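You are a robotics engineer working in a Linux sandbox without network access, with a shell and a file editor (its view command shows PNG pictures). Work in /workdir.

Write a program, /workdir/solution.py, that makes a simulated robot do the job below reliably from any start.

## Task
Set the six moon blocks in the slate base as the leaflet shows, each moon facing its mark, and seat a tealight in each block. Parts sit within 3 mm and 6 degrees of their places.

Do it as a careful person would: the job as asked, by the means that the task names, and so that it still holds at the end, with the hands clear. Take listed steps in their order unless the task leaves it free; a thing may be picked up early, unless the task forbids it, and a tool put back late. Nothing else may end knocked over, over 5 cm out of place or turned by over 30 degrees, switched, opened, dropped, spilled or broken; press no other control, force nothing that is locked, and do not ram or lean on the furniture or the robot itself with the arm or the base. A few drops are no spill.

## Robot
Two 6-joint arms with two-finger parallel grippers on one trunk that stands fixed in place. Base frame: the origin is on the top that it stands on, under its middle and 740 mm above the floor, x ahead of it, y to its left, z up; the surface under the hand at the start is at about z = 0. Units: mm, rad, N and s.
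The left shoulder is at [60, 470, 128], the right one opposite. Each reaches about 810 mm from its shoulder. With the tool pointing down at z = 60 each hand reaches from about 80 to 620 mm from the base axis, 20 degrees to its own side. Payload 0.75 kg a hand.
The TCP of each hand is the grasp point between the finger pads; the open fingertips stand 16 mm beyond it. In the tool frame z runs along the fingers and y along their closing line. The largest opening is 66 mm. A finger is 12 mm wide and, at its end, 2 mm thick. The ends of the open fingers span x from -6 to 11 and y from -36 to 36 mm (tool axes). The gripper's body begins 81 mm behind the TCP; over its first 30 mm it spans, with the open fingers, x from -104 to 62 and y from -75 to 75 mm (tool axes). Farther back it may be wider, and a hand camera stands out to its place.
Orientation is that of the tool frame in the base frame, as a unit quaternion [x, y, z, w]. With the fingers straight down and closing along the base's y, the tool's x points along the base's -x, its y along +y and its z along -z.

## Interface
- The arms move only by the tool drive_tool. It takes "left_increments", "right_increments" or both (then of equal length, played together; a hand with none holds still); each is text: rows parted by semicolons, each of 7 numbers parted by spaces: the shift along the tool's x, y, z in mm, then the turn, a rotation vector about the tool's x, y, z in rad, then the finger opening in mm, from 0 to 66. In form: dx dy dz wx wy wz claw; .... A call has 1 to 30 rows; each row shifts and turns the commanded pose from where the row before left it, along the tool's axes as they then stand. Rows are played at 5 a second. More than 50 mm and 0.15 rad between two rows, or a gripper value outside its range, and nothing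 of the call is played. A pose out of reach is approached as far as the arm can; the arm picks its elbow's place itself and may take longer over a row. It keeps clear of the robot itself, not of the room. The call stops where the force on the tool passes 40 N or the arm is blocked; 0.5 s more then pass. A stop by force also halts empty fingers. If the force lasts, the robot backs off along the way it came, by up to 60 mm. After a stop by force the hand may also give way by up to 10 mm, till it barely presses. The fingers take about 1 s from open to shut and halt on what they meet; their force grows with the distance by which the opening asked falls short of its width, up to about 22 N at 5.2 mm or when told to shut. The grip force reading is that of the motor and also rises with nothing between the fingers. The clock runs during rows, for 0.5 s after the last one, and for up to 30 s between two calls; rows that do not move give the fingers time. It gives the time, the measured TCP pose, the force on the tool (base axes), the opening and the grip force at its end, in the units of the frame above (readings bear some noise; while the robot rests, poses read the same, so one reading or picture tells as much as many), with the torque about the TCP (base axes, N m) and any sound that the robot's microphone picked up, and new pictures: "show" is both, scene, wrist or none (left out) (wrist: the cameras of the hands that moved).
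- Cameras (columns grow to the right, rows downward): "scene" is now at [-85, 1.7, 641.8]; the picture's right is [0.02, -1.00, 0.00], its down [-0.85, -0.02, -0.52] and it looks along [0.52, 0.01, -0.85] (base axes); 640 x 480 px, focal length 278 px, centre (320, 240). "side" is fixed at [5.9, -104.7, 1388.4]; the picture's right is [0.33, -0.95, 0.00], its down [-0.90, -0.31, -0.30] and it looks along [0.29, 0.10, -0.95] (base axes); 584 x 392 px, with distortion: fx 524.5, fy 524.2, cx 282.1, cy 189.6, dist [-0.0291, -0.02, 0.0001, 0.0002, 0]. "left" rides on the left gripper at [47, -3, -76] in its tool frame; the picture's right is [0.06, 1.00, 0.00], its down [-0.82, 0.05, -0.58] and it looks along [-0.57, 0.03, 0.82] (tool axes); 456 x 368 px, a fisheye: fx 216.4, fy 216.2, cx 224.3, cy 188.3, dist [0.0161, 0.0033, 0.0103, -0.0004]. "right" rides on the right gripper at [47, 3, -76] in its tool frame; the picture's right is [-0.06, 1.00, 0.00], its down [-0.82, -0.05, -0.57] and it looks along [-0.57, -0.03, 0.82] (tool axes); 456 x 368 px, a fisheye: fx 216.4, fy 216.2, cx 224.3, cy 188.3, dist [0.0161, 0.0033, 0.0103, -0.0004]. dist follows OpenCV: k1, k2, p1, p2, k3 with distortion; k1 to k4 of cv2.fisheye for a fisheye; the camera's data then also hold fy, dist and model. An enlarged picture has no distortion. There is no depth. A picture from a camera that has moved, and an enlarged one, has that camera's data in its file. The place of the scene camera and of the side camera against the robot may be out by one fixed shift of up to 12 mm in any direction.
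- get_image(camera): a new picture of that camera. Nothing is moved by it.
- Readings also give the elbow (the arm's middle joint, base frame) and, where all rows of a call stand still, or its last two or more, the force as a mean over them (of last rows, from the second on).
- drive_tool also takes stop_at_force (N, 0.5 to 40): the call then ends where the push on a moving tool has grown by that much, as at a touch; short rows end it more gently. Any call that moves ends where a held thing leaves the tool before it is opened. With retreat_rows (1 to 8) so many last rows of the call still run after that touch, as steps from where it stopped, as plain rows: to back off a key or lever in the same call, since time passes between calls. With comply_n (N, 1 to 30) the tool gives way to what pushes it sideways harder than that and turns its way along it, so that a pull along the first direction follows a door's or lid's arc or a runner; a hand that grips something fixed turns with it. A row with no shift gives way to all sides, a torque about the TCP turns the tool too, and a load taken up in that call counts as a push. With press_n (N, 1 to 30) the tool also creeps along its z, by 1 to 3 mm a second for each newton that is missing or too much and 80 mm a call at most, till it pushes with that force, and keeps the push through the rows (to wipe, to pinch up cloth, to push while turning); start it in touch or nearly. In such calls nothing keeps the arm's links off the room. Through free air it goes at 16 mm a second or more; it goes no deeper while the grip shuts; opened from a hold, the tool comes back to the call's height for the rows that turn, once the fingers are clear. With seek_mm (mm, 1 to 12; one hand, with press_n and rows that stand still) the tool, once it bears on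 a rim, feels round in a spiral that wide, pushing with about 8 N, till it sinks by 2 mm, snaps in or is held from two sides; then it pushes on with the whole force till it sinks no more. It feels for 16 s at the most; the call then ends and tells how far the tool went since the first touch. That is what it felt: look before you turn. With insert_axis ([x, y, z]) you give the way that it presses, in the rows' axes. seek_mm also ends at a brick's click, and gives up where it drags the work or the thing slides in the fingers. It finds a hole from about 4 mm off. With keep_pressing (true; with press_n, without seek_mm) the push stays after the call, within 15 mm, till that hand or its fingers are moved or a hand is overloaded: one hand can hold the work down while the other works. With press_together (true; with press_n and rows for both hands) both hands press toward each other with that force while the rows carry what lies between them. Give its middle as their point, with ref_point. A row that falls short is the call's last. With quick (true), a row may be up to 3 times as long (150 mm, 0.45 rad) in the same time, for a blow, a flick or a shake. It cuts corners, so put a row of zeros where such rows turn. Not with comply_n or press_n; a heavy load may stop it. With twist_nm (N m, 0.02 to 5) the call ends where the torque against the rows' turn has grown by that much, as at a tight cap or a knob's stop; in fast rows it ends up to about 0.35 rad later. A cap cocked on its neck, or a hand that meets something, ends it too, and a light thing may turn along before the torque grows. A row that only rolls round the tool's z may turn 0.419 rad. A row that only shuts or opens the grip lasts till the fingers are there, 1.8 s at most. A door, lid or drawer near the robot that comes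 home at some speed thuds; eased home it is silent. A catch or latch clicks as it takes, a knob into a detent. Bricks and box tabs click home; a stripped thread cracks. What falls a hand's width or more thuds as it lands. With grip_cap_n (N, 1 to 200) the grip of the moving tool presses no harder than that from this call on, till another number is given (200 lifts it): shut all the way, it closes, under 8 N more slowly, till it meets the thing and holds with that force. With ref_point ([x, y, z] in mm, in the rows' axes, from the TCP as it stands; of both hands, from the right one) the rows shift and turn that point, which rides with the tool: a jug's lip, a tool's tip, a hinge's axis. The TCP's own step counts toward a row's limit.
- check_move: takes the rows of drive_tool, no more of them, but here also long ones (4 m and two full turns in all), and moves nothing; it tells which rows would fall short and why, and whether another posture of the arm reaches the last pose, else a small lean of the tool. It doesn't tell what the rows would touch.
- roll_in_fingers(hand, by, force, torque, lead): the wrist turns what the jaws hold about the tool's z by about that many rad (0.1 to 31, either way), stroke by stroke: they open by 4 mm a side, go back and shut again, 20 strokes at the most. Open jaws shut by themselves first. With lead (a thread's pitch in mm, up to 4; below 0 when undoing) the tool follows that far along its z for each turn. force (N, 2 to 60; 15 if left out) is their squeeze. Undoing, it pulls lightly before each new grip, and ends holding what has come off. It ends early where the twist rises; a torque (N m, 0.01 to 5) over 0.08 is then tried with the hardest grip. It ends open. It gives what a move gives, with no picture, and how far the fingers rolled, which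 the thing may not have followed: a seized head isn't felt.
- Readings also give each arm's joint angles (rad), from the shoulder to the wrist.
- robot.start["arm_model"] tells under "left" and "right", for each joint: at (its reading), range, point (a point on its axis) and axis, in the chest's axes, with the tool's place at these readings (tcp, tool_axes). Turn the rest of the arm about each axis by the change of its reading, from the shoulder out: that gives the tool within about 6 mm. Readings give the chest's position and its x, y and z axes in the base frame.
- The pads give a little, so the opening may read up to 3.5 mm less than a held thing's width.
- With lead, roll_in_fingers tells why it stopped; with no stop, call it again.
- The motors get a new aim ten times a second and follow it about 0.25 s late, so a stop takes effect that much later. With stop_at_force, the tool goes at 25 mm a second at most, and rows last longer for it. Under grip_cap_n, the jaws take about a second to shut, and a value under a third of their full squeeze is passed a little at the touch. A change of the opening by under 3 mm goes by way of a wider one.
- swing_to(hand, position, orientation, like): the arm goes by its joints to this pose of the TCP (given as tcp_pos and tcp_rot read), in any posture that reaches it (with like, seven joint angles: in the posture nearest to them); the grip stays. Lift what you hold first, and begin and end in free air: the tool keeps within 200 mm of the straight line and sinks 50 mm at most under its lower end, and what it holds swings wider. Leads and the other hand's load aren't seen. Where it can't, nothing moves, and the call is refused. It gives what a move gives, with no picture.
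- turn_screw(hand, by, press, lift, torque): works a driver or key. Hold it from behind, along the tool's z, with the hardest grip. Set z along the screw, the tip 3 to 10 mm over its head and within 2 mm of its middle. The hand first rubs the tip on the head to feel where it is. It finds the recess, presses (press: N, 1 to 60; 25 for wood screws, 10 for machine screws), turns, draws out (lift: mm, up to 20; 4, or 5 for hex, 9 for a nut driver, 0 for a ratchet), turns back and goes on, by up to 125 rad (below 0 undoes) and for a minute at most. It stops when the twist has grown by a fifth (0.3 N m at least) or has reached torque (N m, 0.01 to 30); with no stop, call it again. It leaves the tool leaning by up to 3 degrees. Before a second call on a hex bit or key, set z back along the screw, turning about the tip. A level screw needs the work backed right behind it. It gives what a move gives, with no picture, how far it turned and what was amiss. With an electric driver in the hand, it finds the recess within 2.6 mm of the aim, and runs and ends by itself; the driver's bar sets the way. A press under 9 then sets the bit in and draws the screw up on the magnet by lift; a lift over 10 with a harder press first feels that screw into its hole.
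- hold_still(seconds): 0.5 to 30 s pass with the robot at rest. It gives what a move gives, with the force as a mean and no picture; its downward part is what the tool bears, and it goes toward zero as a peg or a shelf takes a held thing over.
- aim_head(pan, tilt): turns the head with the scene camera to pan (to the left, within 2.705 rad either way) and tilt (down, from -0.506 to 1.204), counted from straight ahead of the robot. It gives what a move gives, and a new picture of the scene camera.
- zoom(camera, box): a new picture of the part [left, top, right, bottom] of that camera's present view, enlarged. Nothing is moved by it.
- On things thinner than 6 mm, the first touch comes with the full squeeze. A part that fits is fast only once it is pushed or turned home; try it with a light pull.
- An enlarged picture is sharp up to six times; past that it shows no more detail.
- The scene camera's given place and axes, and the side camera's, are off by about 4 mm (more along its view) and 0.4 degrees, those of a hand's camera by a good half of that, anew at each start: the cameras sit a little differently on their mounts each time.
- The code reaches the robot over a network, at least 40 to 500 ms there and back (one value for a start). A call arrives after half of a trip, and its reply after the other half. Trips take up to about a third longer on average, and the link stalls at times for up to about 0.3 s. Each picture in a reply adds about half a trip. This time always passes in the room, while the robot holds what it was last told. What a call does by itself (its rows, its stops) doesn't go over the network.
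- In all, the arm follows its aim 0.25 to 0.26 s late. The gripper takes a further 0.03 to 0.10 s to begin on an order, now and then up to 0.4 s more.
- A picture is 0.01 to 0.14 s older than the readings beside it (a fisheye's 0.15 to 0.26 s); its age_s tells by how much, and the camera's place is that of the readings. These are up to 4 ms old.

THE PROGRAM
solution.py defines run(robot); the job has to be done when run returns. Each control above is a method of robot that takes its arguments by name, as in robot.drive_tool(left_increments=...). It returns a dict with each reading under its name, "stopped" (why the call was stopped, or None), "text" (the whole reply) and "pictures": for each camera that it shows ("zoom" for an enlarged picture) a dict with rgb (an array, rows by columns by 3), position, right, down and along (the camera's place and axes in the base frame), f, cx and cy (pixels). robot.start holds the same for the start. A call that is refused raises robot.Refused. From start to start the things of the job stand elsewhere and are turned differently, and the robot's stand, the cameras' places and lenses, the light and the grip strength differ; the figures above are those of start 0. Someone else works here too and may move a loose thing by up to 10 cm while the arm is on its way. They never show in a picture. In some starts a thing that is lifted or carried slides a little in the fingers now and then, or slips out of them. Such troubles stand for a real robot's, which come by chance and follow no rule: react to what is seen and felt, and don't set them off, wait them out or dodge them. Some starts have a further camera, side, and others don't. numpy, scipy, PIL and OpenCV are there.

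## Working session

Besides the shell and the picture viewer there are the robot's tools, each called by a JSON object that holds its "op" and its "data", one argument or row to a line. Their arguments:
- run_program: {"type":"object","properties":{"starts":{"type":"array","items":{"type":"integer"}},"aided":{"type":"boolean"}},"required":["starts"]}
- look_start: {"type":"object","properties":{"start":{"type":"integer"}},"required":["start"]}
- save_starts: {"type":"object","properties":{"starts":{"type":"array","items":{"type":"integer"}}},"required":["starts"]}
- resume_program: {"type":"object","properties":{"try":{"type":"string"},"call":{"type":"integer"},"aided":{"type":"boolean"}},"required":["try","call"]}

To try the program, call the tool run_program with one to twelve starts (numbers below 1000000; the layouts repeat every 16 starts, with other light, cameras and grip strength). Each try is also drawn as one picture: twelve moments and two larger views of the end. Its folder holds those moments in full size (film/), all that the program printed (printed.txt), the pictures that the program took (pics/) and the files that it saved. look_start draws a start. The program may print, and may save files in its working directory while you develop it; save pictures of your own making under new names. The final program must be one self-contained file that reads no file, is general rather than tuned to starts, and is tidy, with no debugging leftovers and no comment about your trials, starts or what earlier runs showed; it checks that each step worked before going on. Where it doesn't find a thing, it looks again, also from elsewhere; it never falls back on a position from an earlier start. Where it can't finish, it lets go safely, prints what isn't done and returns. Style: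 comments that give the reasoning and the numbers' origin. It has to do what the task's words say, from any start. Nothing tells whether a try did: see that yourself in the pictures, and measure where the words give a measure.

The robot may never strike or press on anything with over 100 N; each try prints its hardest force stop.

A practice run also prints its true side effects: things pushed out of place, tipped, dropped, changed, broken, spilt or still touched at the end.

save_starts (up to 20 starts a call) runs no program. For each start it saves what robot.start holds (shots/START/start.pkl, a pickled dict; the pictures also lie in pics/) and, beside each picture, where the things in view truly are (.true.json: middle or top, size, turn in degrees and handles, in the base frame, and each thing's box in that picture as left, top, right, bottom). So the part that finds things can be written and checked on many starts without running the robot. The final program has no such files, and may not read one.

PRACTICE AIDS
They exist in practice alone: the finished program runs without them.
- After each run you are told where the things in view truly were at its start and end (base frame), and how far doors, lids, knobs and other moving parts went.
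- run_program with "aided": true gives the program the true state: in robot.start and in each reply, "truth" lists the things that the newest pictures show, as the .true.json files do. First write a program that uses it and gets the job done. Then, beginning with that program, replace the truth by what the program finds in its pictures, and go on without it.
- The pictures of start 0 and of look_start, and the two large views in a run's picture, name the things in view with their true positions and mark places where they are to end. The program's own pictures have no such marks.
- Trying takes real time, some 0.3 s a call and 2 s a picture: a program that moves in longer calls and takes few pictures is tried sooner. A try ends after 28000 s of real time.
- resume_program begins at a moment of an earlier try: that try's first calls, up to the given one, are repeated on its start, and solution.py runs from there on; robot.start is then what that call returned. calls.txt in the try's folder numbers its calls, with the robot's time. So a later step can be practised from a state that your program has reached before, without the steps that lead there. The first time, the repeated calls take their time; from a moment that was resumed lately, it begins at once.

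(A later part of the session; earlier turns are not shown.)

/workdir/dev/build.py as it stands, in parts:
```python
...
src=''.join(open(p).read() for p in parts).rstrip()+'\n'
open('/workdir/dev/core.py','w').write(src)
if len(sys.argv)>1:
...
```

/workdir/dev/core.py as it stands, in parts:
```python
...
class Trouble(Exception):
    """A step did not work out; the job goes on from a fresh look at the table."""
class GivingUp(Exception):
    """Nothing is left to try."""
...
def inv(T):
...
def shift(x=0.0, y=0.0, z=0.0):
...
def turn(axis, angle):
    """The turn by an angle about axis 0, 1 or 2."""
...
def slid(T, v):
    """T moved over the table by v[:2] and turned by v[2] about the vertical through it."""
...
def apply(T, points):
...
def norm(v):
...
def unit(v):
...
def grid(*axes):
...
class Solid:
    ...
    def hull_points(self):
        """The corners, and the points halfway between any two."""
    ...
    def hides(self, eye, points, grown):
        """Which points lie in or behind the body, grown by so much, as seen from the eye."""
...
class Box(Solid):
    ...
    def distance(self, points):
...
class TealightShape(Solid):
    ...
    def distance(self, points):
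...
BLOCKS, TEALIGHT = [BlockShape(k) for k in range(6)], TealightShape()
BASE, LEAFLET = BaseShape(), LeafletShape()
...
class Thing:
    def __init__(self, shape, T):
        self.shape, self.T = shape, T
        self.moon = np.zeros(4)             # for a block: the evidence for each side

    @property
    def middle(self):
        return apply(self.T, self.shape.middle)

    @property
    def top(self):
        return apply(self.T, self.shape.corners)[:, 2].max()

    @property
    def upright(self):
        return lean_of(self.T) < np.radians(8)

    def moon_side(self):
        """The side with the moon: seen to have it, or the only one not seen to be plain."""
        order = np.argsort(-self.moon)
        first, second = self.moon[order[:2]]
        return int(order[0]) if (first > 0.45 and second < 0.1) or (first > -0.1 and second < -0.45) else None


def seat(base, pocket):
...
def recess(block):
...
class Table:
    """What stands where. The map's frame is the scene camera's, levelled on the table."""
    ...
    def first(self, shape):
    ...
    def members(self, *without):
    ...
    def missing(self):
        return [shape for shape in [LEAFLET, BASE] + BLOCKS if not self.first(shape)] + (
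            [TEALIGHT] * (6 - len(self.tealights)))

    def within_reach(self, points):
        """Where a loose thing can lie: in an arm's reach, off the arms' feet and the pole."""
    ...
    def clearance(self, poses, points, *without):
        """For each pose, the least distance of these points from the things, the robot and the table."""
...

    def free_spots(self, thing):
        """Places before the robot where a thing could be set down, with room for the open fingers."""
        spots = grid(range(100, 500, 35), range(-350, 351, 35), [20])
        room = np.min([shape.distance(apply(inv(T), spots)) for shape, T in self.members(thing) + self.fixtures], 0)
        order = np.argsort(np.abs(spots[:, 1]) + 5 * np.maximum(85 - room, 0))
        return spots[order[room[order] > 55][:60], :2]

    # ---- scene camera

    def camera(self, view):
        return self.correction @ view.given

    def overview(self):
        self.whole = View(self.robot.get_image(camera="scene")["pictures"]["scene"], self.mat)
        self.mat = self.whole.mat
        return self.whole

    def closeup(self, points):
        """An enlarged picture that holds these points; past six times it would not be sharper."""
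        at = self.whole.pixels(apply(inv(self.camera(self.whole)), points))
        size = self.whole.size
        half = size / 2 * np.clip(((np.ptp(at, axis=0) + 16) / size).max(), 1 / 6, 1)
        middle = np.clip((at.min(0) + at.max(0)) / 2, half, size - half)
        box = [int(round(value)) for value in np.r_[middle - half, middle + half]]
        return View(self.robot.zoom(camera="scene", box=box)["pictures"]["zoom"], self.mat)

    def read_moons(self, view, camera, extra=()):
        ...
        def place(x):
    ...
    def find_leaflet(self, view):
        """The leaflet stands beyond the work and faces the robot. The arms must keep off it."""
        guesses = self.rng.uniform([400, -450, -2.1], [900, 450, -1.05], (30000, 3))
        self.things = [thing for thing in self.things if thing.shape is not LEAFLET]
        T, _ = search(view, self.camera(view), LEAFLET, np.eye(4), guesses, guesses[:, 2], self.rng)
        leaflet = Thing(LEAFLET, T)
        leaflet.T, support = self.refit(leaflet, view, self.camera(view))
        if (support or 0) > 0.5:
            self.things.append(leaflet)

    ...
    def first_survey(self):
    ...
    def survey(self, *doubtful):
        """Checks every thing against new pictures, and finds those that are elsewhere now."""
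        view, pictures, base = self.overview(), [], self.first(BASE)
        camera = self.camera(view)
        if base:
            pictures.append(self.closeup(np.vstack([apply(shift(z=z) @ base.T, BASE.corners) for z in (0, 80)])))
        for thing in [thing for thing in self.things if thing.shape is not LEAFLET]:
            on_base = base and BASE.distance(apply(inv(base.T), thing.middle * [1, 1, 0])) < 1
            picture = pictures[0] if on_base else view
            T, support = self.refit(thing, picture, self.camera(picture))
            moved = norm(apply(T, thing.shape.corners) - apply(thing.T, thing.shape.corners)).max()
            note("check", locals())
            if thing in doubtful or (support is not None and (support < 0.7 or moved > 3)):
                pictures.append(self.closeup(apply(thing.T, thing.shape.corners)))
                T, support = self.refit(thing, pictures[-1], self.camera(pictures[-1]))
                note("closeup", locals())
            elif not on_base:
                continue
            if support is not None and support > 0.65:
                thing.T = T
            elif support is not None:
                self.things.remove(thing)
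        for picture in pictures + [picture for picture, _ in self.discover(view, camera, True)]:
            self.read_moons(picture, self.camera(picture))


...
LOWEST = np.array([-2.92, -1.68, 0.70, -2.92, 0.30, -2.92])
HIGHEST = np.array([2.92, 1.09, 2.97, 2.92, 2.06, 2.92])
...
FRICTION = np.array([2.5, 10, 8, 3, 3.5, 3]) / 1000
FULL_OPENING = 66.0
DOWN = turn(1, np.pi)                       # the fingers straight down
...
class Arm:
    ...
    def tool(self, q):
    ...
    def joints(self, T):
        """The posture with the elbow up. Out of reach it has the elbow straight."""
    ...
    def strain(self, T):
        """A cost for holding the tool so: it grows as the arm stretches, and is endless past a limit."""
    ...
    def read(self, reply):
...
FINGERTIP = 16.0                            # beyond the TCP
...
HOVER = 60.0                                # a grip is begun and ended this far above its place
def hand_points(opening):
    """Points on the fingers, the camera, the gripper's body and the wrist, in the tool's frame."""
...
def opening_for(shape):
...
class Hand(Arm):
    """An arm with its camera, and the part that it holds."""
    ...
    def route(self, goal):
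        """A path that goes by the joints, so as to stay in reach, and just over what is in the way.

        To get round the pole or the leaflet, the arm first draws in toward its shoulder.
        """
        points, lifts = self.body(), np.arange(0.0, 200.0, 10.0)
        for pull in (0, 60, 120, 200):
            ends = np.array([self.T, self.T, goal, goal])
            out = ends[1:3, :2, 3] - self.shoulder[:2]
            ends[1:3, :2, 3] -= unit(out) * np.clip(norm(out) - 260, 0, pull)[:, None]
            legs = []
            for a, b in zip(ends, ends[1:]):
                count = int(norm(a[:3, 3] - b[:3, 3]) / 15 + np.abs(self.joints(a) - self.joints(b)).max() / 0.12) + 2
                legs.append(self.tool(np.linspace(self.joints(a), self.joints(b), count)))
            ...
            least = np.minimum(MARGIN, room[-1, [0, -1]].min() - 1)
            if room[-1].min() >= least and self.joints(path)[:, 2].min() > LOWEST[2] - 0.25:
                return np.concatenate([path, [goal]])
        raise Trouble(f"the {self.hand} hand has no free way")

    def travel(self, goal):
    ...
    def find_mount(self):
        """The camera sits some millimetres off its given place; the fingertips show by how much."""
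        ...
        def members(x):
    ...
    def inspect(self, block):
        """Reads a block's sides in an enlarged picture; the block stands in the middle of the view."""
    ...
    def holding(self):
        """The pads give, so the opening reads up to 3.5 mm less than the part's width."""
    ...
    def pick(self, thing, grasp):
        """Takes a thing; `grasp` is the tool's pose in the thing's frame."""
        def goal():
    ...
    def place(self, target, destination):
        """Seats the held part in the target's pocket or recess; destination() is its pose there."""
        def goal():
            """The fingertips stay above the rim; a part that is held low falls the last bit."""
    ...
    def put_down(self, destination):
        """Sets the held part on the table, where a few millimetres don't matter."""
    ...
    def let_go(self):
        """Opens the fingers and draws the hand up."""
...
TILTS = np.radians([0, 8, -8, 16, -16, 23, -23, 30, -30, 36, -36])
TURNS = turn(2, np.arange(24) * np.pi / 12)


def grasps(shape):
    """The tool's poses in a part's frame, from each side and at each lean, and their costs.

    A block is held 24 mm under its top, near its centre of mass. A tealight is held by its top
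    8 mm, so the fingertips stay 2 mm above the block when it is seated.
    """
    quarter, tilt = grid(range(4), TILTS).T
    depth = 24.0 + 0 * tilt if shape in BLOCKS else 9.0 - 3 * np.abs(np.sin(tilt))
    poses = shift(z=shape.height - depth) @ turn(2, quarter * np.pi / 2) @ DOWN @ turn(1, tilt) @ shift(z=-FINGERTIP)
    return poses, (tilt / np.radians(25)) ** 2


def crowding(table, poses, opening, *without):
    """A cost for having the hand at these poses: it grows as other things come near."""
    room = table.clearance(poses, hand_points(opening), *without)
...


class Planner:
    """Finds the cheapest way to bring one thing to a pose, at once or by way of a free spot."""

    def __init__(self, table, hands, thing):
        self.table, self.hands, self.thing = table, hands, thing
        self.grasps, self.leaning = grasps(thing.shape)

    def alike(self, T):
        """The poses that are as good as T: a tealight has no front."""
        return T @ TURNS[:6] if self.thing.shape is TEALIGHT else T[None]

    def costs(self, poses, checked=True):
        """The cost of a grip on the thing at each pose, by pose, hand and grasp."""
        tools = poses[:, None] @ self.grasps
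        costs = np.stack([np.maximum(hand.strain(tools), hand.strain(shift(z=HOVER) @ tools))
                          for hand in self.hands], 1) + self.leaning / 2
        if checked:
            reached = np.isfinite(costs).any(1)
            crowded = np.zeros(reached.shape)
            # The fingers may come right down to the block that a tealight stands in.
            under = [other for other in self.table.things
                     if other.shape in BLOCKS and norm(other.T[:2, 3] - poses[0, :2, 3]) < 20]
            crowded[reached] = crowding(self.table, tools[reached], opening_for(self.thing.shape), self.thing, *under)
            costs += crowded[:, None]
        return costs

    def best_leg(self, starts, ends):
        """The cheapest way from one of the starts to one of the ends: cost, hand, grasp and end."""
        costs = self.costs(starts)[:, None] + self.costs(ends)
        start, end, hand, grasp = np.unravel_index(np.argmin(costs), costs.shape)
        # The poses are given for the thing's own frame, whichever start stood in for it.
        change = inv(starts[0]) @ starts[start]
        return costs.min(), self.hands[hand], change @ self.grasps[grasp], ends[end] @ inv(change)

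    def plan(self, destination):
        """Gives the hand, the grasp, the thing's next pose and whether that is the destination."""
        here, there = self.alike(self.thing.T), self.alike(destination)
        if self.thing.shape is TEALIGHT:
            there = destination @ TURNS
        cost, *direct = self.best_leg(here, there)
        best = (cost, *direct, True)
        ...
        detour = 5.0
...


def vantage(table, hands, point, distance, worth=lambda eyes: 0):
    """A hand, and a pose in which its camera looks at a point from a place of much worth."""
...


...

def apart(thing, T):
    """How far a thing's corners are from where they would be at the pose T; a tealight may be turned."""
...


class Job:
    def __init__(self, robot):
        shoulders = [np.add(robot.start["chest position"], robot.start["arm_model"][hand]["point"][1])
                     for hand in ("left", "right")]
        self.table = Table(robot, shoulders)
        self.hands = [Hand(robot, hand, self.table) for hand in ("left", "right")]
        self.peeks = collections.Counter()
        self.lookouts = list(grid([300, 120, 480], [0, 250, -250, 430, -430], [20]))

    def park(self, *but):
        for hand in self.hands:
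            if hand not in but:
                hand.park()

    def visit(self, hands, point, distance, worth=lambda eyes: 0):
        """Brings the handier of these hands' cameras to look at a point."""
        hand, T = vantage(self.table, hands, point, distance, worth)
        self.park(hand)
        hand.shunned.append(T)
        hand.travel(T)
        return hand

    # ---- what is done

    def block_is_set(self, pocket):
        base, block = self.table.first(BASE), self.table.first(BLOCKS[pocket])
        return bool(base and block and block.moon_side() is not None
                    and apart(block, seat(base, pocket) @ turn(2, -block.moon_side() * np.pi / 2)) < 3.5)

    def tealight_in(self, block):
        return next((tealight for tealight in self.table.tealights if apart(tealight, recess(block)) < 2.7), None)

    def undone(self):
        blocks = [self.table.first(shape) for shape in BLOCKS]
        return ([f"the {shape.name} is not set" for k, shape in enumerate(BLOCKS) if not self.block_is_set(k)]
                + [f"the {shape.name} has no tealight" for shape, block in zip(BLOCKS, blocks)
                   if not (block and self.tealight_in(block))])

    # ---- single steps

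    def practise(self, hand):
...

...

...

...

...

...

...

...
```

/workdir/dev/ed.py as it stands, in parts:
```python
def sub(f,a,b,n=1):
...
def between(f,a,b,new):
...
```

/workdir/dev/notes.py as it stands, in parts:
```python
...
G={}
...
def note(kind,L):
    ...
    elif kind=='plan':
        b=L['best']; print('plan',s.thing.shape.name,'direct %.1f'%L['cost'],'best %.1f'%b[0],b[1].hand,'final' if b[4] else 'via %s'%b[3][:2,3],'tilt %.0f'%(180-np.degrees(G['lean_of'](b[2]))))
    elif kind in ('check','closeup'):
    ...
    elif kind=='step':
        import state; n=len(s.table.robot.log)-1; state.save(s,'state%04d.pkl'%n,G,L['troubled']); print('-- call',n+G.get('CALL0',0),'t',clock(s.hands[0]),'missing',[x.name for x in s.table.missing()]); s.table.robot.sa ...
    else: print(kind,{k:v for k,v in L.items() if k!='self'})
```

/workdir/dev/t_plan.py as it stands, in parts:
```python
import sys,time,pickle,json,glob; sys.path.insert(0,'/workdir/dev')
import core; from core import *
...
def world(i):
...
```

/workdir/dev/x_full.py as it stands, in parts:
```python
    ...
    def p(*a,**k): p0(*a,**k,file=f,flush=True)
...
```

```bash
cd /workdir; cp -r src /tmp/src_014; cat > /tmp/e.py <<'EOF'
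import sys; sys.path.insert(0,'/workdir/dev')
from ed import *
between('p6_plan.py','TURNS = turn(2','def crowding',r'''TURNS = turn(2, np.arange(24) * np.pi / 12)
# Setting a thing down on the way costs as much as a long stretch or a tight squeeze.
DETOUR = 5.0
Move = collections.namedtuple("Move", "cost thing hand grasp end final")


def grasps(shape):
    """The tool's poses in a part's frame, by the side that it faces and by its lean.

    A block is held 24 mm under its top, near its centre of mass. A tealight is held by its top
    8 mm, so the fingertips stay 2 mm above the block when it is seated.
    """
    depth = 24.0 if shape in BLOCKS else 9.0 - 3 * np.abs(np.sin(TILTS))
    return TURNS[:, None] @ shift(z=shape.height - depth) @ DOWN @ turn(1, TILTS) @ shift(z=-FINGERTIP)


''')
between('p6_plan.py','class Planner','def vantage',r'''class Planner:
    """Finds the cheapest next move for one thing."""

    def __init__(self, table, hands, thing):
        self.table, self.hands, self.thing = table, hands, thing
        self.grasps = grasps(thing.shape)
        self.sides = np.arange(0, len(TURNS), 6 if thing.shape in BLOCKS else 1)
        self.taking = self.costs(thing.T)[0]

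    def costs(self, T):
        """The cost of a grip on the thing at the poses T @ TURNS, by turn, hand, side and lean."""
        tools = T @ self.grasps
        costs = np.stack([np.maximum(hand.strain(tools), hand.strain(shift(z=HOVER) @ tools))
                          for hand in self.hands]) + (TILTS / np.radians(35)) ** 2
        reached = np.isfinite(costs).any(0)
        # The fingers may come right down to the block that a tealight stands in.
        under = [block for block in self.table.blocks if norm(recess(block)[:3, 3] - T[:3, 3]) < 20]
        costs[:, reached] += crowding(self.table, tools[reached], opening_for(self.thing.shape), self.thing, *under)
        return costs[:, (np.arange(len(TURNS))[:, None] + self.sides) % len(TURNS)].swapaxes(0, 1)

    def cheapest(self, T, costs, final):
        """The cheapest move to one of the poses T @ TURNS, which have these costs."""
        total = self.taking + costs
        k, hand, side, lean = np.unravel_index(np.argmin(total), total.shape)
        return Move(total.min(), self.thing, self.hands[hand], self.grasps[self.sides[side], lean], T @ TURNS[k], final)

    def aside(self, onward=0.0, dislike=lambda poses: 0.0):
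        """The cheapest move to a free spot. It counts the next grip there, and `onward` for that grip."""
        best = self.cheapest(self.thing.T, np.full((1, 1, 1, 1), np.inf), False)
        good_enough = self.taking.min() + np.min(onward) + DETOUR + 1.5
        for spot in self.table.free_spots(self.thing):
            if best.cost <= good_enough:
                break
            there = self.costs(spot)
            later = (there + onward).min((1, 2, 3)) + dislike(spot @ TURNS) + DETOUR
            best = min(best, self.cheapest(spot, there + later[:, None, None, None], False), key=lambda move: move.cost)
        return best

    def toward(self, destination):
        """The cheapest move to the destination or on the way there. A tealight has no front."""
        giving = self.costs(destination)[:1 if self.thing.shape in BLOCKS else None]
        if self.table.intruders(self.thing, destination):
            giving += np.inf
        best = self.cheapest(destination, giving, True)
        if best.cost > self.taking.min() + giving.min() + DETOUR:
            best = min(best, self.aside(giving.min(0)), key=lambda move: move.cost)
        return best


''')
between('p3_table.py','    def free_spots','    # ---- scene camera',r'''    def free_spots(self, thing):
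        """Poses in which a thing could be set down; first those that have room and suit both arms."""
        spots = grid(range(70, 520, 20), range(-400, 401, 20), [10])
        room = np.min([shape.distance(apply(inv(T), spots)) for shape, T in self.members(thing) + self.fixtures], 0)
        # Whichever way it is turned, a part stays at least 6 mm from the others.
        spare = room - norm(thing.shape.corners[:, :2]).max()
        order = np.argsort(np.abs(spots[:, 1]) + 0.3 * np.abs(spots[:, 0] - 200) + 0.1 * norm(spots - thing.middle)
                           + 5 * np.maximum(50 - spare, 0))
        return shift(*spots[order[spare[order] > 6], :2].T)

    def intruders(self, thing, T):
        """The loose things that take up some of the room that a thing needs at the pose T."""
        return [other for other in self.blocks + self.tealights if other is not thing and thing.shape.distance(
            apply(inv(T) @ other.T, other.shape.hull_points())).min() < -3 and not (
                other.shape in BLOCKS and norm(recess(other)[:3, 3] - T[:3, 3]) < 3)]

    @contextlib.contextmanager
    def pretending(self, things):
        """For planning: the table as it would be with these things on it."""
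        real, self.things = self.things, things
        try:
            yield
        finally:
            self.things = real

''')
sub('p3_table.py','''    @property
    def tealights(self):''','''    @property
    def blocks(self):
        return [thing for thing in self.things if thing.shape in BLOCKS]

    @property
    def tealights(self):''')
sub('p3_table.py','''        return [shape for shape in [LEAFLET, BASE] + BLOCKS if not self.first(shape)] + (
            [TEALIGHT] * (6 - len(self.tealights)))''','''        return [shape for shape in [BASE] + BLOCKS if not self.first(shape)] + [TEALIGHT] * (6 - len(self.tealights))''')
sub('p3_table.py','[400, -450, -2.1], [900, 450, -1.05], (30000, 3)','[300, -450, -2.1], [900, 450, -1.05], (36000, 3)')
sub('p3_table.py','''        camera = self.camera(view)
        if base:
''','''        camera = self.camera(view)
        if not self.first(LEAFLET):
            self.find_leaflet(view)
        if base:
''')
sub('p5_hand.py','''            if room[-1].min() >= least and self.joints(path)[:, 2].min() > LOWEST[2] - 0.25:
''','''            elbow = self.joints(path)[:, 2]
            if room[-1].min() >= least and elbow.min() > min(LOWEST[2] - 0.25, self.joints(self.T)[2] - 0.03):
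''')
between('p7_job.py','class Job:','',r'''class Job:
    def __init__(self, robot):
        shoulders = [np.add(robot.start["chest position"], robot.start["arm_model"][hand]["point"][1])
                     for hand in ("left", "right")]
        self.robot, self.table = robot, Table(robot, shoulders)
        self.hands = [Hand(robot, hand, self.table) for hand in ("left", "right")]
        self.peeks, self.lookouts, self.begun = collections.Counter(), list(LOOKOUTS), False

    def park(self, *but):
        for hand in self.hands:
            if hand not in but:
                hand.park()

    def visit(self, hands, point, distance, worth=lambda eyes: 0):
        """Brings the handier of these hands' cameras to look at a point."""
        hand, T = vantage(self.table, hands, point, distance, worth)
        self.park(hand)
        hand.shunned.append(T)
        hand.travel(T)
        return hand

    def planner(self, thing):
        return Planner(self.table, self.hands, thing)

    # ---- what is done

    def block_is_set(self, pocket):
        base, block = self.table.first(BASE), self.table.first(BLOCKS[pocket])
        return bool(base and block and block.moon_side() is not None and apart(block, berth(base, block)) < 3.5)

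    def tealight_in(self, block):
        return next((tealight for tealight in self.table.tealights if apart(tealight, recess(block)) < 2.7), None)

    def loose(self):
        """The blocks that are not set, in the leaflet's order, and the tealights that are not seated."""
        blocks = sorted(self.table.blocks, key=lambda block: block.shape.phase)
        seated = [self.tealight_in(block) for block in blocks]
        return ([block for block in blocks if not self.block_is_set(block.shape.phase)]
                + [tealight for tealight in self.table.tealights if tealight not in seated])

    def undone(self):
        blocks = [self.table.first(shape) for shape in BLOCKS]
        return ([f"the {shape.name} is not set" for k, shape in enumerate(BLOCKS) if not self.block_is_set(k)]
                + [f"the {shape.name} has no tealight" for shape, block in zip(BLOCKS, blocks)
                   if not (block and self.tealight_in(block))])

    # ---- looking

    def begin(self):
        self.park()
        self.table.first_survey()
        for hand in self.hands:
            hand.find_mount()
        self.begun = True

    def practise(self, hand):
        """Two looks at the base show an arm the errors of its readings."""
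        base = self.table.first(BASE)
        near_end = min((seat(base, pocket)[:3, 3] for pocket in (0, 5)), key=lambda end: norm(end - hand.shoulder))
        self.visit([hand], base.middle if hand.lessons else near_end, 280).look()

    def look_around(self):
        """Looks for what the scene camera can't see, from one more place above the table."""
        if not self.lookouts:
            raise GivingUp(f"the {self.table.missing()[0].name} is nowhere to be seen")
        with contextlib.suppress(Trouble):
            self.visit(self.hands, self.lookouts.pop(0), 300).look()

    def find_moon(self, block):
        """Looks at the sides that have not been seen, or else turns one of them to the scene camera."""
        if block.moon.max() < -0.1 or np.sort(block.moon)[-2] >= 0.1:
            block.moon[:] = 0
        unseen = -turn(2, np.flatnonzero(block.moon > -0.45) * np.pi / 2)[:, :3, 1]

        def worth(eyes):
            return 5 * np.clip(unit(eyes - block.middle) @ block.T[:3, :3] @ unseen.T - 0.25, 0, 0.3).sum(1) / 0.3

        def dislike(poses):
            return 5 * (1 + (unit(poses[:, :3, 3]) * (poses[:, :3, :3] @ unseen[0])).sum(1))

        self.peeks[block] += 1
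        if self.peeks[block] % 4:
            self.visit(self.hands, block.middle, 200, worth).inspect(block)
            note("peek", dict(moon=block.moon))
        else:
            self.move(block, None, lambda planner: planner.aside(dislike=dislike))

    # ---- moving things

    def ghosts(self):
        """The blocks as they will stand in the base."""
        return [Thing(shape, seat(self.table.first(BASE), pocket)) for pocket, shape in enumerate(BLOCKS)]

    def out_of_the_way(self, planner, *places):
        """A move to a spot that is far from these places, and handy even when the base is full."""
        def dislike(poses):
            return sum(np.maximum(160 - norm(poses[:, :2, 3] - T[:2, 3]), 0) / 5 for T in places)

        with self.table.pretending(self.table.things + self.ghosts()):
            return planner.aside(dislike=dislike)

    def walled_in(self):
        """A loose thing that the blocks set before its turn would make hard to get at."""
        bare = [thing for thing in self.table.things if thing.shape in (BASE, LEAFLET)]

        def cost(thing, ghosts):
            with self.table.pretending(bare + ghosts):
                return self.planner(thing).taking.min()

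        for thing in self.loose():
            ghosts = self.ghosts()[:thing.shape.phase if thing.shape in BLOCKS else None]
            if cost(thing, ghosts) > cost(thing, []) + DETOUR:
                return thing

    def making_room(self, move, places, plan):
        """The move, or else one that sets aside a neighbour which makes it much dearer."""
        table, loose = self.table, self.loose()
        others = sorted((other for other in table.blocks + table.tealights if other is not move.thing), key=lambda other: (
            other not in loose, min(norm(other.T[:2, 3] - T[:2, 3]) for T in places)))
        for count in range(1, len(others) + 1):
            with table.pretending([thing for thing in table.things if thing not in others[:count]]):
                eased = plan(self.planner(move.thing)).cost
            # What is in its place already is taken out only if nothing else helps.
            if eased + DETOUR < move.cost and (others[count - 1] in loose or np.isinf(move.cost)):
                clearings = (self.out_of_the_way(self.planner(other), *places) for other in others[count - 1::-1])
                return next((clearing for clearing in clearings if clearing.cost + eased < move.cost), move)
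        return move

    def move(self, thing, target, plan, *places):
        """Makes the move that plan(planner) gives, or room for it. Its end rides with the target."""
        move = plan(self.planner(thing))
        if move.cost > 2.5 * DETOUR:
            move = self.making_room(move, (thing.T, *places), plan)
        note("plan", locals())
        if np.isinf(move.cost):
            raise Trouble(f"no hand can move the {thing.shape.name} as needed")
        thing, hand = move.thing, move.hand
        self.park(hand)
        # Should the move fail, the next plan prefers other postures.
        shunned = hand.shunned
        hand.shunned = shunned + [thing.T @ move.grasp, move.end @ move.grasp]
        relative = inv(target.T) @ move.end if move.final else None
        hand.pick(thing, move.grasp)
        if move.final:
            hand.place(target, lambda: target.T @ relative)
        else:
            hand.put_down(move.end)
        hand.shunned = shunned
        hand.park()
        self.table.survey(thing)

    def bring(self, thing, target, destination):
        self.move(thing, target, lambda planner: planner.toward(destination), destination)

    def seat_tealight(self, tealights):
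        """Pairs the loose tealights with empty blocks so that few need a detour, and seats the first."""
        empty = [block for block in map(self.table.first, BLOCKS) if not self.tealight_in(block)]
        planners = [self.planner(tealight) for tealight in tealights]
        giving = [planners[0].costs(recess(block)).min(0) for block in empty]
        costs = np.array([[min((planner.taking + give).min(), 2 * DETOUR) for give in giving] for planner in planners])
        # A tealight that lies askew on a block comes first, as it is in the way of any other.
        k, j = min(zip(*linear_sum_assignment(costs)), key=lambda pair: (tealights[pair[0]].T[2, 3] < 20, pair[1]))
        self.bring(tealights[k], empty[j], recess(empty[j]))

    # ---- the whole

    def step(self):
        """Does the next thing that the map shows to be left, in the leaflet's order."""
        table, base, loose = self.table, self.table.first(BASE), self.loose()
        pocket = next((pocket for pocket in range(6) if not self.block_is_set(pocket)), None)
        unpractised = [hand for hand in self.hands if len(hand.lessons) < 2]
        if not table.missing():
            self.lookouts = list(LOOKOUTS)
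        if base and unpractised:
            self.practise(unpractised[0])
        elif table.missing() and (self.lookouts or not base or not loose):
            self.look_around()
        elif pocket is None:
            self.seat_tealight(loose)
        elif not (block := table.first(BLOCKS[pocket])):
            self.look_around()
        elif block.moon_side() is None:
            self.find_moon(block)
        elif thing := self.walled_in():
            self.move(thing, None, self.out_of_the_way)
        else:
            self.bring(block, base, berth(base, block))

    def empty(self, hand):
        """Sets what a hand still holds on a free spot that suits its grip and its posture."""
        spots = (self.table.free_spots(hand.held)[:150, None] @ TURNS).reshape(-1, 4, 4)
        tools = spots @ inv(hand.grip)
        costs = (np.maximum(hand.strain(tools), hand.strain(shift(z=HOVER) @ tools))
                 + 2 * norm(hand.joints(tools) - hand.motors))
        best = np.argsort(costs)[:500]
        best = best[np.argmin(costs[best] + crowding(self.table, tools[best], FULL_OPENING, hand.held))]
        hand.shunned.append(tools[best])
        hand.put_down(spots[best])

    def clear_hands(self):
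        for hand in self.hands:
            if hand.holding():
                self.empty(hand)
            elif hand.held:
                self.table.things.remove(hand.held)
                hand.held = None
            if hand.opening == 0:
                hand.let_go()
        self.park()

    def work(self):
        """Twelve moves and about as many looks do the job; the rest of the steps are for mishaps."""
        troubles = 0
        for _ in range(90):
            note("step", locals())
            try:
                if not self.begun:
                    self.begin()
                elif troubles:
                    self.clear_hands()
                    self.table.survey()
                if not self.undone():
                    return
                self.step()
                troubles = 0
            except (Trouble, self.robot.Refused) as trouble:
                print(trouble)
                troubles += 1
                if troubles == 8:
                    raise GivingUp("eight tries in a row have failed") from trouble


def run(robot):
    job = Job(robot)
    try:
        job.work()
    except GivingUp as reason:
        print(f"Giving up: {reason}.")
    for _ in range(3):
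        with contextlib.suppress(Trouble, robot.Refused):
            job.clear_hands()
    print("; ".join(job.undone()) or "All six blocks are set, each with its tealight.")
''')
sub('p7_job.py','''def apart(thing, T):''','''LOOKOUTS = grid([300, 120, 480], [0, 250, -250, 430, -430], [20])       # a hand's picture spans about 300 mm


def berth(base, block):
    """A block's place in the base, with its moon to the mark."""
    return seat(base, block.shape.phase) @ turn(2, -block.moon_side() * np.pi / 2)


def apart(thing, T):''')
sub('p7_job.py','the job\n\nLOOK','the job\nLOOK')
sub('dev/notes.py','''        b=L['best']; print('plan',s.thing.shape.name,'direct %.1f'%L['cost'],'best %.1f'%b[0],b[1].hand,'final' if b[4] else 'via %s'%b[3][:2,3],'tilt %.0f'%(180-np.degrees(G['lean_of'](b[2]))))''',
'''        b=L['move']; print('plan',b.thing.shape.name,b.thing.middle[:2].round(0),'' if b.thing is L['thing'] else '(ROOM for %s)'%L['thing'].shape.name,'%.1f'%b.cost,b.hand.hand,'final' if b.final else 'via %s'%b.end[:2,3],'tilt %.0f'%(180-np.degrees(G['lean_of'](b.grasp))))''')
sub('dev/notes.py',"L['troubled']","L['troubles']")
EOF
python3 /tmp/e.py; python3 dev/build.py
cat > dev/sim.py <<'EOF'
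"""offline: the job's logic with perfect perception and motion.  usage: sim.py [-v] LAYOUT[:SEED]..."""
import sys,time; sys.path.insert(0,'/workdir/dev')
import core; from core import *
from t_plan import world
import notes
VERB='-v' in sys.argv; OUT=[]
notes.print=lambda *a:OUT.append(' '.join(map(str,a)))
core.print=notes.print
core.note=lambda k,L: notes.note(k,L) if k=='plan' else None
core.FRICTION[:]=0
class W: pass
def play(s,orders):
    T=s.tool(np.array(orders)); room=s.table.clearance(T,hand_points(s.width if s.held else s.opening),s.held).min()
    W.room=min(W.room,room); W.rows+=len(orders)
    if room<0: OUT.append('HIT %.1f at %s'%(room,T[-1][:3,3].round(0)))
    q=np.array(orders); bad=((q<LOWEST-[.13,.13,.5,.13,.25,.13])|(q>HIGHEST+.13)).any(0)
    if bad.any(): OUT.append('LIMIT %s'%np.flatnonzero(bad))
    s.motors=s.order=orders[-1]
    if s.held: s.held.T=s.T@s.grip
def sides(tb,eye,thing,least):
    for k in range(4):
        F=thing.T@turn(2,k*np.pi/2); p=apply(F,[0,-26.5,thing.shape.height/2+4]); c=unit(eye-p)@-F[:3,1]
        if c>least and not any(sh.hides(apply(inv(T),eye),apply(inv(T),p[None]),0)[0] for sh,T in tb.members(thing)): thing.moon[k]=-1 if k else 1
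def look(s,target=None):
    s.lessons.append((s.motors,np.zeros(6)))
def set_fingers(s,o):
    s.opening=o
    s.width=o if o else min(s.table.things,key=lambda t:norm(t.middle-s.T[:3,3])).shape.width-1
def survey(tb,*a):
    for b in tb.blocks: sides(tb,np.array([-85,0,642.]),b,.35)
    W.surveys+=1
    if W.surveys==W.when:
        loose=W.job.loose()
        if loose: shove(tb,loose[0] if W.rng.random()<.5 else loose[W.rng.integers(len(loose))])
def shove(tb,t,gap=8):
    for _ in range(100):
        v=np.r_[W.rng.uniform(-100,100,2),W.rng.uniform(-1,1)]; T=slid(t.T,v)
        if norm(v[:2])<100 and tb.within_reach(T[None,:3,3])[0] and min(sh.distance(apply(inv(U)@T,t.shape.hull_points())).min() for sh,U in tb.members(t)+tb.fixtures)>gap:
            t.T=T; return
Hand.play=play; Hand.look=look; Hand.set_fingers=set_fingers; Hand.find_mount=lambda s:None
Hand.inspect=lambda s,b: sides(s.table,(s.T@s.mount)[:3,3],b,.25)
Table.survey=Table.first_survey=survey
for a in [a for a in sys.argv[1:] if a!='-v']:
    i,*seed=map(int,a.split(':')); rb,tb=world(i); rb.Refused=KeyboardInterrupt; OUT.clear(); W.room=99; W.rows=0; W.surveys=0; W.when=-1
    J=Job(rb); J.table.things=tb.things; W.job=J; core.Job=lambda r:J; t0=time.time()
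    if seed:
        W.rng=np.random.default_rng([i,seed[0]]); W.when=W.rng.integers(1,12)
        if seed[0]>=100:
            for t in J.loose(): shove(J.table,t)
    run(rb); ok=not J.undone()
    P=[o for o in OUT if o.startswith('plan')]; other=[o for o in OUT[:-1] if not o.startswith('plan')]
    print(a,'OK' if ok else 'FAIL','moves',len(P),'room-making',sum('ROOM' in p for p in P),'peeks',sum(J.peeks.values()),'room %.1f'%W.room,'rows',W.rows,'%.0fs'%(time.time()-t0),sorted(set(other))[:4],flush=True)
    if VERB: print('\n'.join(OUT))
EOF
(python3 dev/sim.py 0 1 2 3 4 5 6 7 > /tmp/s1.txt 2>&1 &  python3 dev/sim.py 8 9 10 11 12 13 14 15 > /tmp/s2.txt 2>&1; wait); cat /tmp/s1.txt /tmp/s2.txt
```

```text
1633 lines
0 OK moves 16 room-making 0 peeks 9 room 0.5 rows 1895 14s ['the left hand has no free way']
1 OK moves 14 room-making 0 peeks 4 room 0.7 rows 1648 13s []
2 OK moves 13 room-making 0 peeks 4 room 0.5 rows 1508 12s []
3 OK moves 13 room-making 0 peeks 4 room 0.5 rows 1636 13s []
4 OK moves 13 room-making 0 peeks 5 room 0.5 rows 1613 14s []
5 OK moves 14 room-making 0 peeks 6 room 0.5 rows 1864 13s []
6 OK moves 14 room-making 0 peeks 5 room 0.7 rows 1646 15s []
7 OK moves 16 room-making 0 peeks 9 room 0.5 rows 1963 15s []
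8 OK moves 13 room-making 0 peeks 4 room 0.5 rows 1591 11s []
9 OK moves 14 room-making 0 peeks 4 room 0.5 rows 1748 14s []
10 OK moves 12 room-making 0 peeks 4 room 0.7 rows 1433 12s []
11 OK moves 14 room-making 0 peeks 4 room 0.7 rows 1746 14s []
12 OK moves 14 room-making 0 peeks 6 room 0.5 rows 1767 13s []
13 OK moves 13 room-making 0 peeks 4 room 0.5 rows 1580 12s []
14 OK moves 12 room-making 0 peeks 6 room 0.7 rows 1524 12s []
15 OK moves 13 room-making 0 peeks 5 room 0.5 rows 1565 13s []
```

```bash
cd /workdir; (python3 dev/sim.py -v 0 5 7 > /tmp/s1.txt 2>&1 &  python3 dev/sim.py -v 4 9 > /tmp/s2.txt 2>&1; wait); cat /tmp/s1.txt /tmp/s2.txt | sed 's/plan //; s/ block//; s/ moon//' 
```

```text
0 OK moves 16 room-making 0 peeks 9 room 0.5 rows 1895 18s ['the left hand has no free way']
thin crescent [139. -78.]  0.5 left final tilt 8
the left hand has no free way
thin crescent [139. -78.]  0.7 left final tilt 16
wide crescent [485. 343.]  1.1 left final tilt 23
half [ 375. -384.]  5.3 right via [190.   0.] tilt 0
half [190.  -0.]  0.3 left final tilt 8
gibbous [315. 438.]  1.3 left final tilt 23
nearly full [528.  71.]  6.6 left via [190.   0.] tilt 30
nearly full [190.   0.]  0.9 right final tilt 16
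full [511. 423.]  5.1 left via [190.   0.] tilt 0
full [190.   0.]  0.1 right final tilt 8
tealight [412. 302.]  0.0 left final tilt 0
tealight [309.  32.]  0.0 left final tilt 0
tealight [524. 203.]  0.3 left final tilt 8
tealight [294. 184.]  0.9 left final tilt 23
tealight [ 434. -190.]  0.9 right final tilt 23
tealight [ 379. -277.]  0.2 right final tilt 8
All sixs are set, each with its tealight.
5 OK moves 14 room-making 0 peeks 6 room 0.5 rows 1864 13s []
tealight [518.   2.]  7.3 left via [150.   0.] tilt 30
thin crescent [ 141. -116.]  1.5 left final tilt 16
wide crescent [394. 319.]  0.2 left final tilt 8
half [ 218. -351.]  1.9 right final tilt 30
gibbous [147. 245.]  2.5 left final tilt 36
nearly full [ 478. -302.]  0.1 right final tilt 8
full [522. 305.]  5.9 left via [270. -80.] tilt 23
full [270. -80.]  0.0 right final tilt 0
tealight [252. 163.]  0.0 left final tilt 0
tealight [523. 113.]  0.7 left final tilt 16
tealight [334. 166.]  0.9 left final tilt 23
tealight [ 216. -179.]  0.8 right final tilt 16
tealight [236.  23.]  0.2 right final tilt 8
tealight [150.   0.]  0.0 right final tilt 0
All sixs are set, each with its tealight.
7 OK moves 16 room-making 0 peeks 9 room 0.5 rows 1963 13s []
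thin crescent [ 149. -261.]  5.1 right via [130.   0.] tilt 0
thin crescent [130.  -0.]  0.1 left final tilt 0
wide crescent [360. 331.]  0.1 left final tilt 8
half [ 529. -420.]  6.0 right via [130.   0.] tilt 0
half [130.   0.]  1.0 left final tilt 23
gibbous [235. 299.]  2.9 left final tilt 30
nearly full [ 644. -233.]  7.6 right via [150. -80.] tilt 36
nearly full [150. -80.]  0.8 right final tilt 16
full [346. 252.]  5.2 left via [130.   0.] tilt 0
full [130.  -0.]  0.2 right final tilt 8
tealight [500. 274.]  0.0 left final tilt 0
tealight [158. 173.]  0.2 left final tilt 8
tealight [244.   1.]  0.9 left final tilt 23
tealight [ 421. -293.]  1.4 right final tilt 23
tealight [316.  18.]  0.7 right final tilt 16
tealight [ 204. -178.]  0.2 right final tilt 8
All sixs are set, each with its tealight.
4 OK moves 13 room-making 0 peeks 5 room 0.5 rows 1613 18s []
thin crescent [ 374. -292.]  5.4 right via [330.   0.] tilt 8
thin crescent [330.  -0.]  0.3 left final tilt 8
wide crescent [349. 414.]  0.0 left final tilt 0
half [  80. -175.]  1.0 right final tilt 23
gibbous [141. 278.]  0.0 left final tilt 0
nearly full [ 405. -189.]  0.4 right final tilt 8
full [107.  94.]  0.9 left final tilt 23
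tealight [114. 199.]  0.0 left final tilt 0
tealight [197. 322.]  0.0 left final tilt 0
tealight [320.  82.]  0.0 left final tilt 0
tealight [17. 99.]  0.1 left final tilt 8
tealight [83.  7.]  1.6 left final tilt 30
tealight [ 191. -187.]  0.0 right final tilt 0
All sixs are set, each with its tealight.
9 OK moves 14 room-making 0 peeks 4 room 0.5 rows 1748 14s []
thin crescent [186. -90.]  1.1 left final tilt 16
wide crescent [302. 361.]  0.6 left final tilt 16
half [ 281. -394.]  0.0 right final tilt 0
gibbous [111. 265.]  5.1 left via [210. -40.] tilt 8
gibbous [210. -40.]  0.0 right final tilt 0
nearly full [ 445. -397.]  0.0 right final tilt 0
full [443. 254.]  5.1 left via [210. -40.] tilt 8
full [210. -40.]  0.0 right final tilt 0
tealight [204. 259.]  0.1 left final tilt 8
tealight [227. 163.]  0.7 left final tilt 16
tealight [233.  99.]  0.8 right final tilt 16
tealight [  37. -197.]  0.0 right final tilt 0
tealight [124.  24.]  0.0 right final tilt 0
tealight [ 132. -197.]  0.0 right final tilt 0
All sixs are set, each with its tealight.
```

```bash
cd /workdir; export OMP_NUM_THREADS=1 OPENBLAS_NUM_THREADS=1; (python3 dev/sim.py $(for i in $(seq 0 15); do echo $i:100; done) > /tmp/s1.txt 2>&1 &  python3 dev/sim.py $(for i in $(seq 0 15); do echo $i:101; done) > /tmp/s2.txt 2>&1; wait); cat /tmp/s1.txt /tmp/s2.txt | cut -c1-220
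```

```text
0:100 OK moves 15 room-making 0 peeks 8 room 0.5 rows 1815 12s []
1:100 OK moves 14 room-making 0 peeks 4 room 0.5 rows 1694 12s []
2:100 OK moves 13 room-making 0 peeks 3 room 0.5 rows 1608 10s []
3:100 OK moves 14 room-making 0 peeks 7 room 0.5 rows 1737 12s ['the right hand has no free way']
4:100 OK moves 14 room-making 0 peeks 6 room 1.0 rows 1769 15s []
5:100 OK moves 15 room-making 0 peeks 7 room 0.5 rows 1852 15s []
6:100 OK moves 13 room-making 0 peeks 6 room 0.5 rows 1542 11s []
7:100 OK moves 16 room-making 0 peeks 10 room 0.5 rows 1929 14s []
8:100 OK moves 13 room-making 0 peeks 4 room 0.5 rows 1496 11s []
9:100 OK moves 14 room-making 0 peeks 6 room 0.5 rows 1795 13s []
10:100 OK moves 12 room-making 0 peeks 7 room 0.7 rows 1543 11s []
11:100 OK moves 13 room-making 0 peeks 7 room 0.7 rows 1658 14s []
12:100 OK moves 13 room-making 0 peeks 7 room 0.5 rows 1732 11s []
13:100 OK moves 14 room-making 0 peeks 10 room 0.5 rows 1780 13s []
14:100 OK moves 12 room-making 0 peeks 5 room 0.5 rows 1504 12s []
15:100 OK moves 13 room-making 0 peeks 3 room 0.5 rows 1655 16s []
0:101 OK moves 14 room-making 0 peeks 4 room 0.5 rows 1695 11s []
1:101 OK moves 14 room-making 0 peeks 4 room 0.5 rows 1686 12s []
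2:101 OK moves 13 room-making 0 peeks 4 room 0.5 rows 1547 10s []
3:101 OK moves 14 room-making 0 peeks 4 room 0.5 rows 1675 11s ['the left hand has no free way']
4:101 OK moves 13 room-making 0 peeks 7 room 1.0 rows 1659 13s []
5:101 OK moves 13 room-making 0 peeks 6 room 0.5 rows 1736 14s []
6:101 OK moves 15 room-making 0 peeks 11 room 0.7 rows 1841 14s []
7:101 OK moves 19 room-making 0 peeks 24 room 0.5 rows 2133 15s ['no hand can move the nearly full moon block as needed']
8:101 OK moves 16 room-making 0 peeks 7 room 0.5 rows 2006 14s []
9:101 OK moves 14 room-making 0 peeks 7 room 0.5 rows 1790 13s []
10:101 OK moves 12 room-making 0 peeks 5 room 0.7 rows 1496 11s []
11:101 OK moves 13 room-making 0 peeks 5 room 0.7 rows 1581 13s []
12:101 OK moves 13 room-making 0 peeks 7 room 0.5 rows 1643 10s []
13:101 OK moves 13 room-making 0 peeks 5 room 0.5 rows 1665 12s []
14:101 OK moves 12 room-making 0 peeks 6 room 0.5 rows 1572 12s []
15:101 OK moves 14 room-making 0 peeks 6 room 0.5 rows 1743 18s ['the right hand has no free way']
```

```bash
cd /workdir; export OMP_NUM_THREADS=1; cat > /tmp/dbg.py <<'EOF'
import sys,re; sys.path.insert(0,'/workdir/dev')
import core
src=open('/workdir/dev/core.py').read()
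src=src.replace("""            elbow = self.joints(path)[:, 2]
""","""            elbow = self.joints(path)[:, 2]
            DBG.append((pull,round(room[-1].min(),1),path[room[-1].argmin()][:3,3].round(0).tolist(),round(least,1),round(elbow.min(),2),path[elbow.argmin()][:3,3].round(0).tolist(),lift.max()))
""").replace("""        raise Trouble(f"the {self.hand} hand has no free way")""","""        sys.stdout.write(str((self.T[:3,3].round(0),goal[:3,3].round(0),self.joints(self.T).round(2),self.joints(goal).round(2),self.held and 1))+'\\n'+'\\n'.join(map(str,DBG[-4:]))+'\\n'); raise Trouble(f"the {self.hand} hand has no free way")""")
exec('import sys; DBG=[]\n'+src,vars(core))
exec(open('/workdir/dev/sim.py').read())
EOF
(python3 /tmp/dbg.py 0 3:100 3:101 15:101 > /tmp/s1.txt 2>&1 & python3 dev/sim.py -v 7:101 > /tmp/s2.txt; wait); cat /tmp/s1.txt | sed 's/np.float..//g'; head -20 /tmp/s2.txt
```

```text
(array([152., -11., 111.]), array([129., -77., 112.]), array([-1.38,  0.5 ,  1.25, -0.  ,  1.39,  0.45]), array([-1.42,  0.64,  1.  , -0.07,  1.37, -2.65]), None)
(0, (19.3), [134.0, -65.0, 112.0], (20.0), (1.0), [129.0, -77.0, 112.0], (0.0))
(60, (4.7), [123.0, -12.0, 112.0], (20.0), (1.0), [129.0, -77.0, 112.0], (0.0))
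(120, (1.5), [114.0, 42.0, 112.0], (20.0), (1.0), [129.0, -77.0, 112.0], (0.0))
(200, (1.6), [114.0, 48.0, 112.0], (20.0), (1.0), [129.0, -77.0, 112.0], (0.0))
0 OK moves 16 room-making 0 peeks 9 room 0.5 rows 1895 14s ['the left hand has no free way']
(array([ 464., -119.,   62.]), array([394., -33., 173.]), array([ 0.72,  0.71,  1.05, -0.  ,  1.39,  0.69]), array([ 0.92,  0.85,  0.41, -0.  ,  1.88,  2.51]), 1)
(0, (40.0), [464.0, -119.0, 92.0], (20.0), (0.41), [394.0, -33.0, 173.0], (30.0))
(60, (40.0), [464.0, -119.0, 102.0], (20.0), (0.41), [394.0, -33.0, 173.0], (40.0))
(120, (40.0), [464.0, -119.0, 102.0], (20.0), (0.41), [394.0, -33.0, 173.0], (40.0))
(200, (40.0), [464.0, -119.0, 102.0], (20.0), (0.41), [394.0, -33.0, 173.0], (40.0))
3:100 OK moves 14 room-making 0 peeks 7 room 0.5 rows 1737 12s ['the right hand has no free way']
(array([221., 477.,  66.]), array([374., -88., 182.]), array([-0.06, -0.1 ,  2.37,  0.09,  1.39,  0.14]), array([-0.97,  0.87,  0.44, -0.3 ,  1.4 , -2.53]), 1)
(0, (40.0), [221.0, 477.0, 106.0], (20.0), (0.44), [374.0, -88.0, 182.0], (40.0))
(60, (40.0), [221.0, 477.0, 106.0], (20.0), (0.44), [374.0, -88.0, 182.0], (40.0))
(120, (40.0), [221.0, 477.0, 106.0], (20.0), (0.44), [374.0, -88.0, 182.0], (40.0))
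(200, (40.0), [221.0, 477.0, 106.0], (20.0), (0.44), [374.0, -88.0, 182.0], (40.0))
3:101 OK moves 14 room-making 0 peeks 4 room 0.5 rows 1675 11s ['the left hand has no free way']
(array([  36., -204.,   35.]), array([379., 112.,  96.]), array([ 2.11,  0.03,  2.41, -0.77,  0.99, -0.86]), array([0.97, 0.84, 0.82, 0.4 , 0.97, 2.43]), 1)
(0, (-24.1), [108.0, 3.0, 104.0], (20.0), (0.82), [379.0, 112.0, 96.0], (70.0))
(60, (-21.3), [73.0, -85.0, 60.0], (20.0), (0.82), [379.0, 112.0, 96.0], (50.0))
(120, (-18.0), [72.0, -120.0, 66.0], (20.0), (0.82), [379.0, 112.0, 96.0], (20.0))
(200, (13.2), [75.0, -155.0, 70.0], (20.0), (0.82), [379.0, 112.0, 96.0], (10.0))
15:101 OK moves 14 room-making 0 peeks 6 room 0.5 rows 1743 13s ['the right hand has no free way']
7:101 OK moves 19 room-making 0 peeks 24 room 0.5 rows 2133 16s ['no hand can move the nearly full moon block as needed']
plan thin crescent block [  79. -323.]  5.6 right via [150. -40.] tilt 16
plan thin crescent block [150. -40.]  0.2 left final tilt 0
plan wide crescent block [446. 325.]  0.1 left final tilt 8
plan half moon block [ 516. -476.]  3.3 right final tilt 36
plan gibbous moon block [206. 344.]  2.6 left final tilt 36
plan nearly full moon block [ 696. -315.]  inf left via [ 695.72 -315.42] tilt 0
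no hand can move the nearly full moon block as needed
plan nearly full moon block [ 696. -315.]  inf left via [ 695.72 -315.42] tilt 0
no hand can move the nearly full moon block as needed
plan nearly full moon block [ 696. -315.]  inf left via [ 695.72 -315.42] tilt 0
no hand can move the nearly full moon block as needed
plan nearly full moon block [ 696. -315.]  inf left via [ 695.72 -315.42] tilt 0
no hand can move the nearly full moon block as needed
plan nearly full moon block [ 657. -280.]  7.6 right via [150. -40.] tilt 30
plan nearly full moon block [150. -40.]  0.8 right final tilt 16
plan full moon block [303. 286.]  5.2 left via [130.   0.] tilt 0
plan full moon block [130.   0.]  0.2 right final tilt 8
plan tealight [459. 229.]  0.0 left final tilt 0
plan tealight [143. 249.]  0.2 left final tilt 8
```

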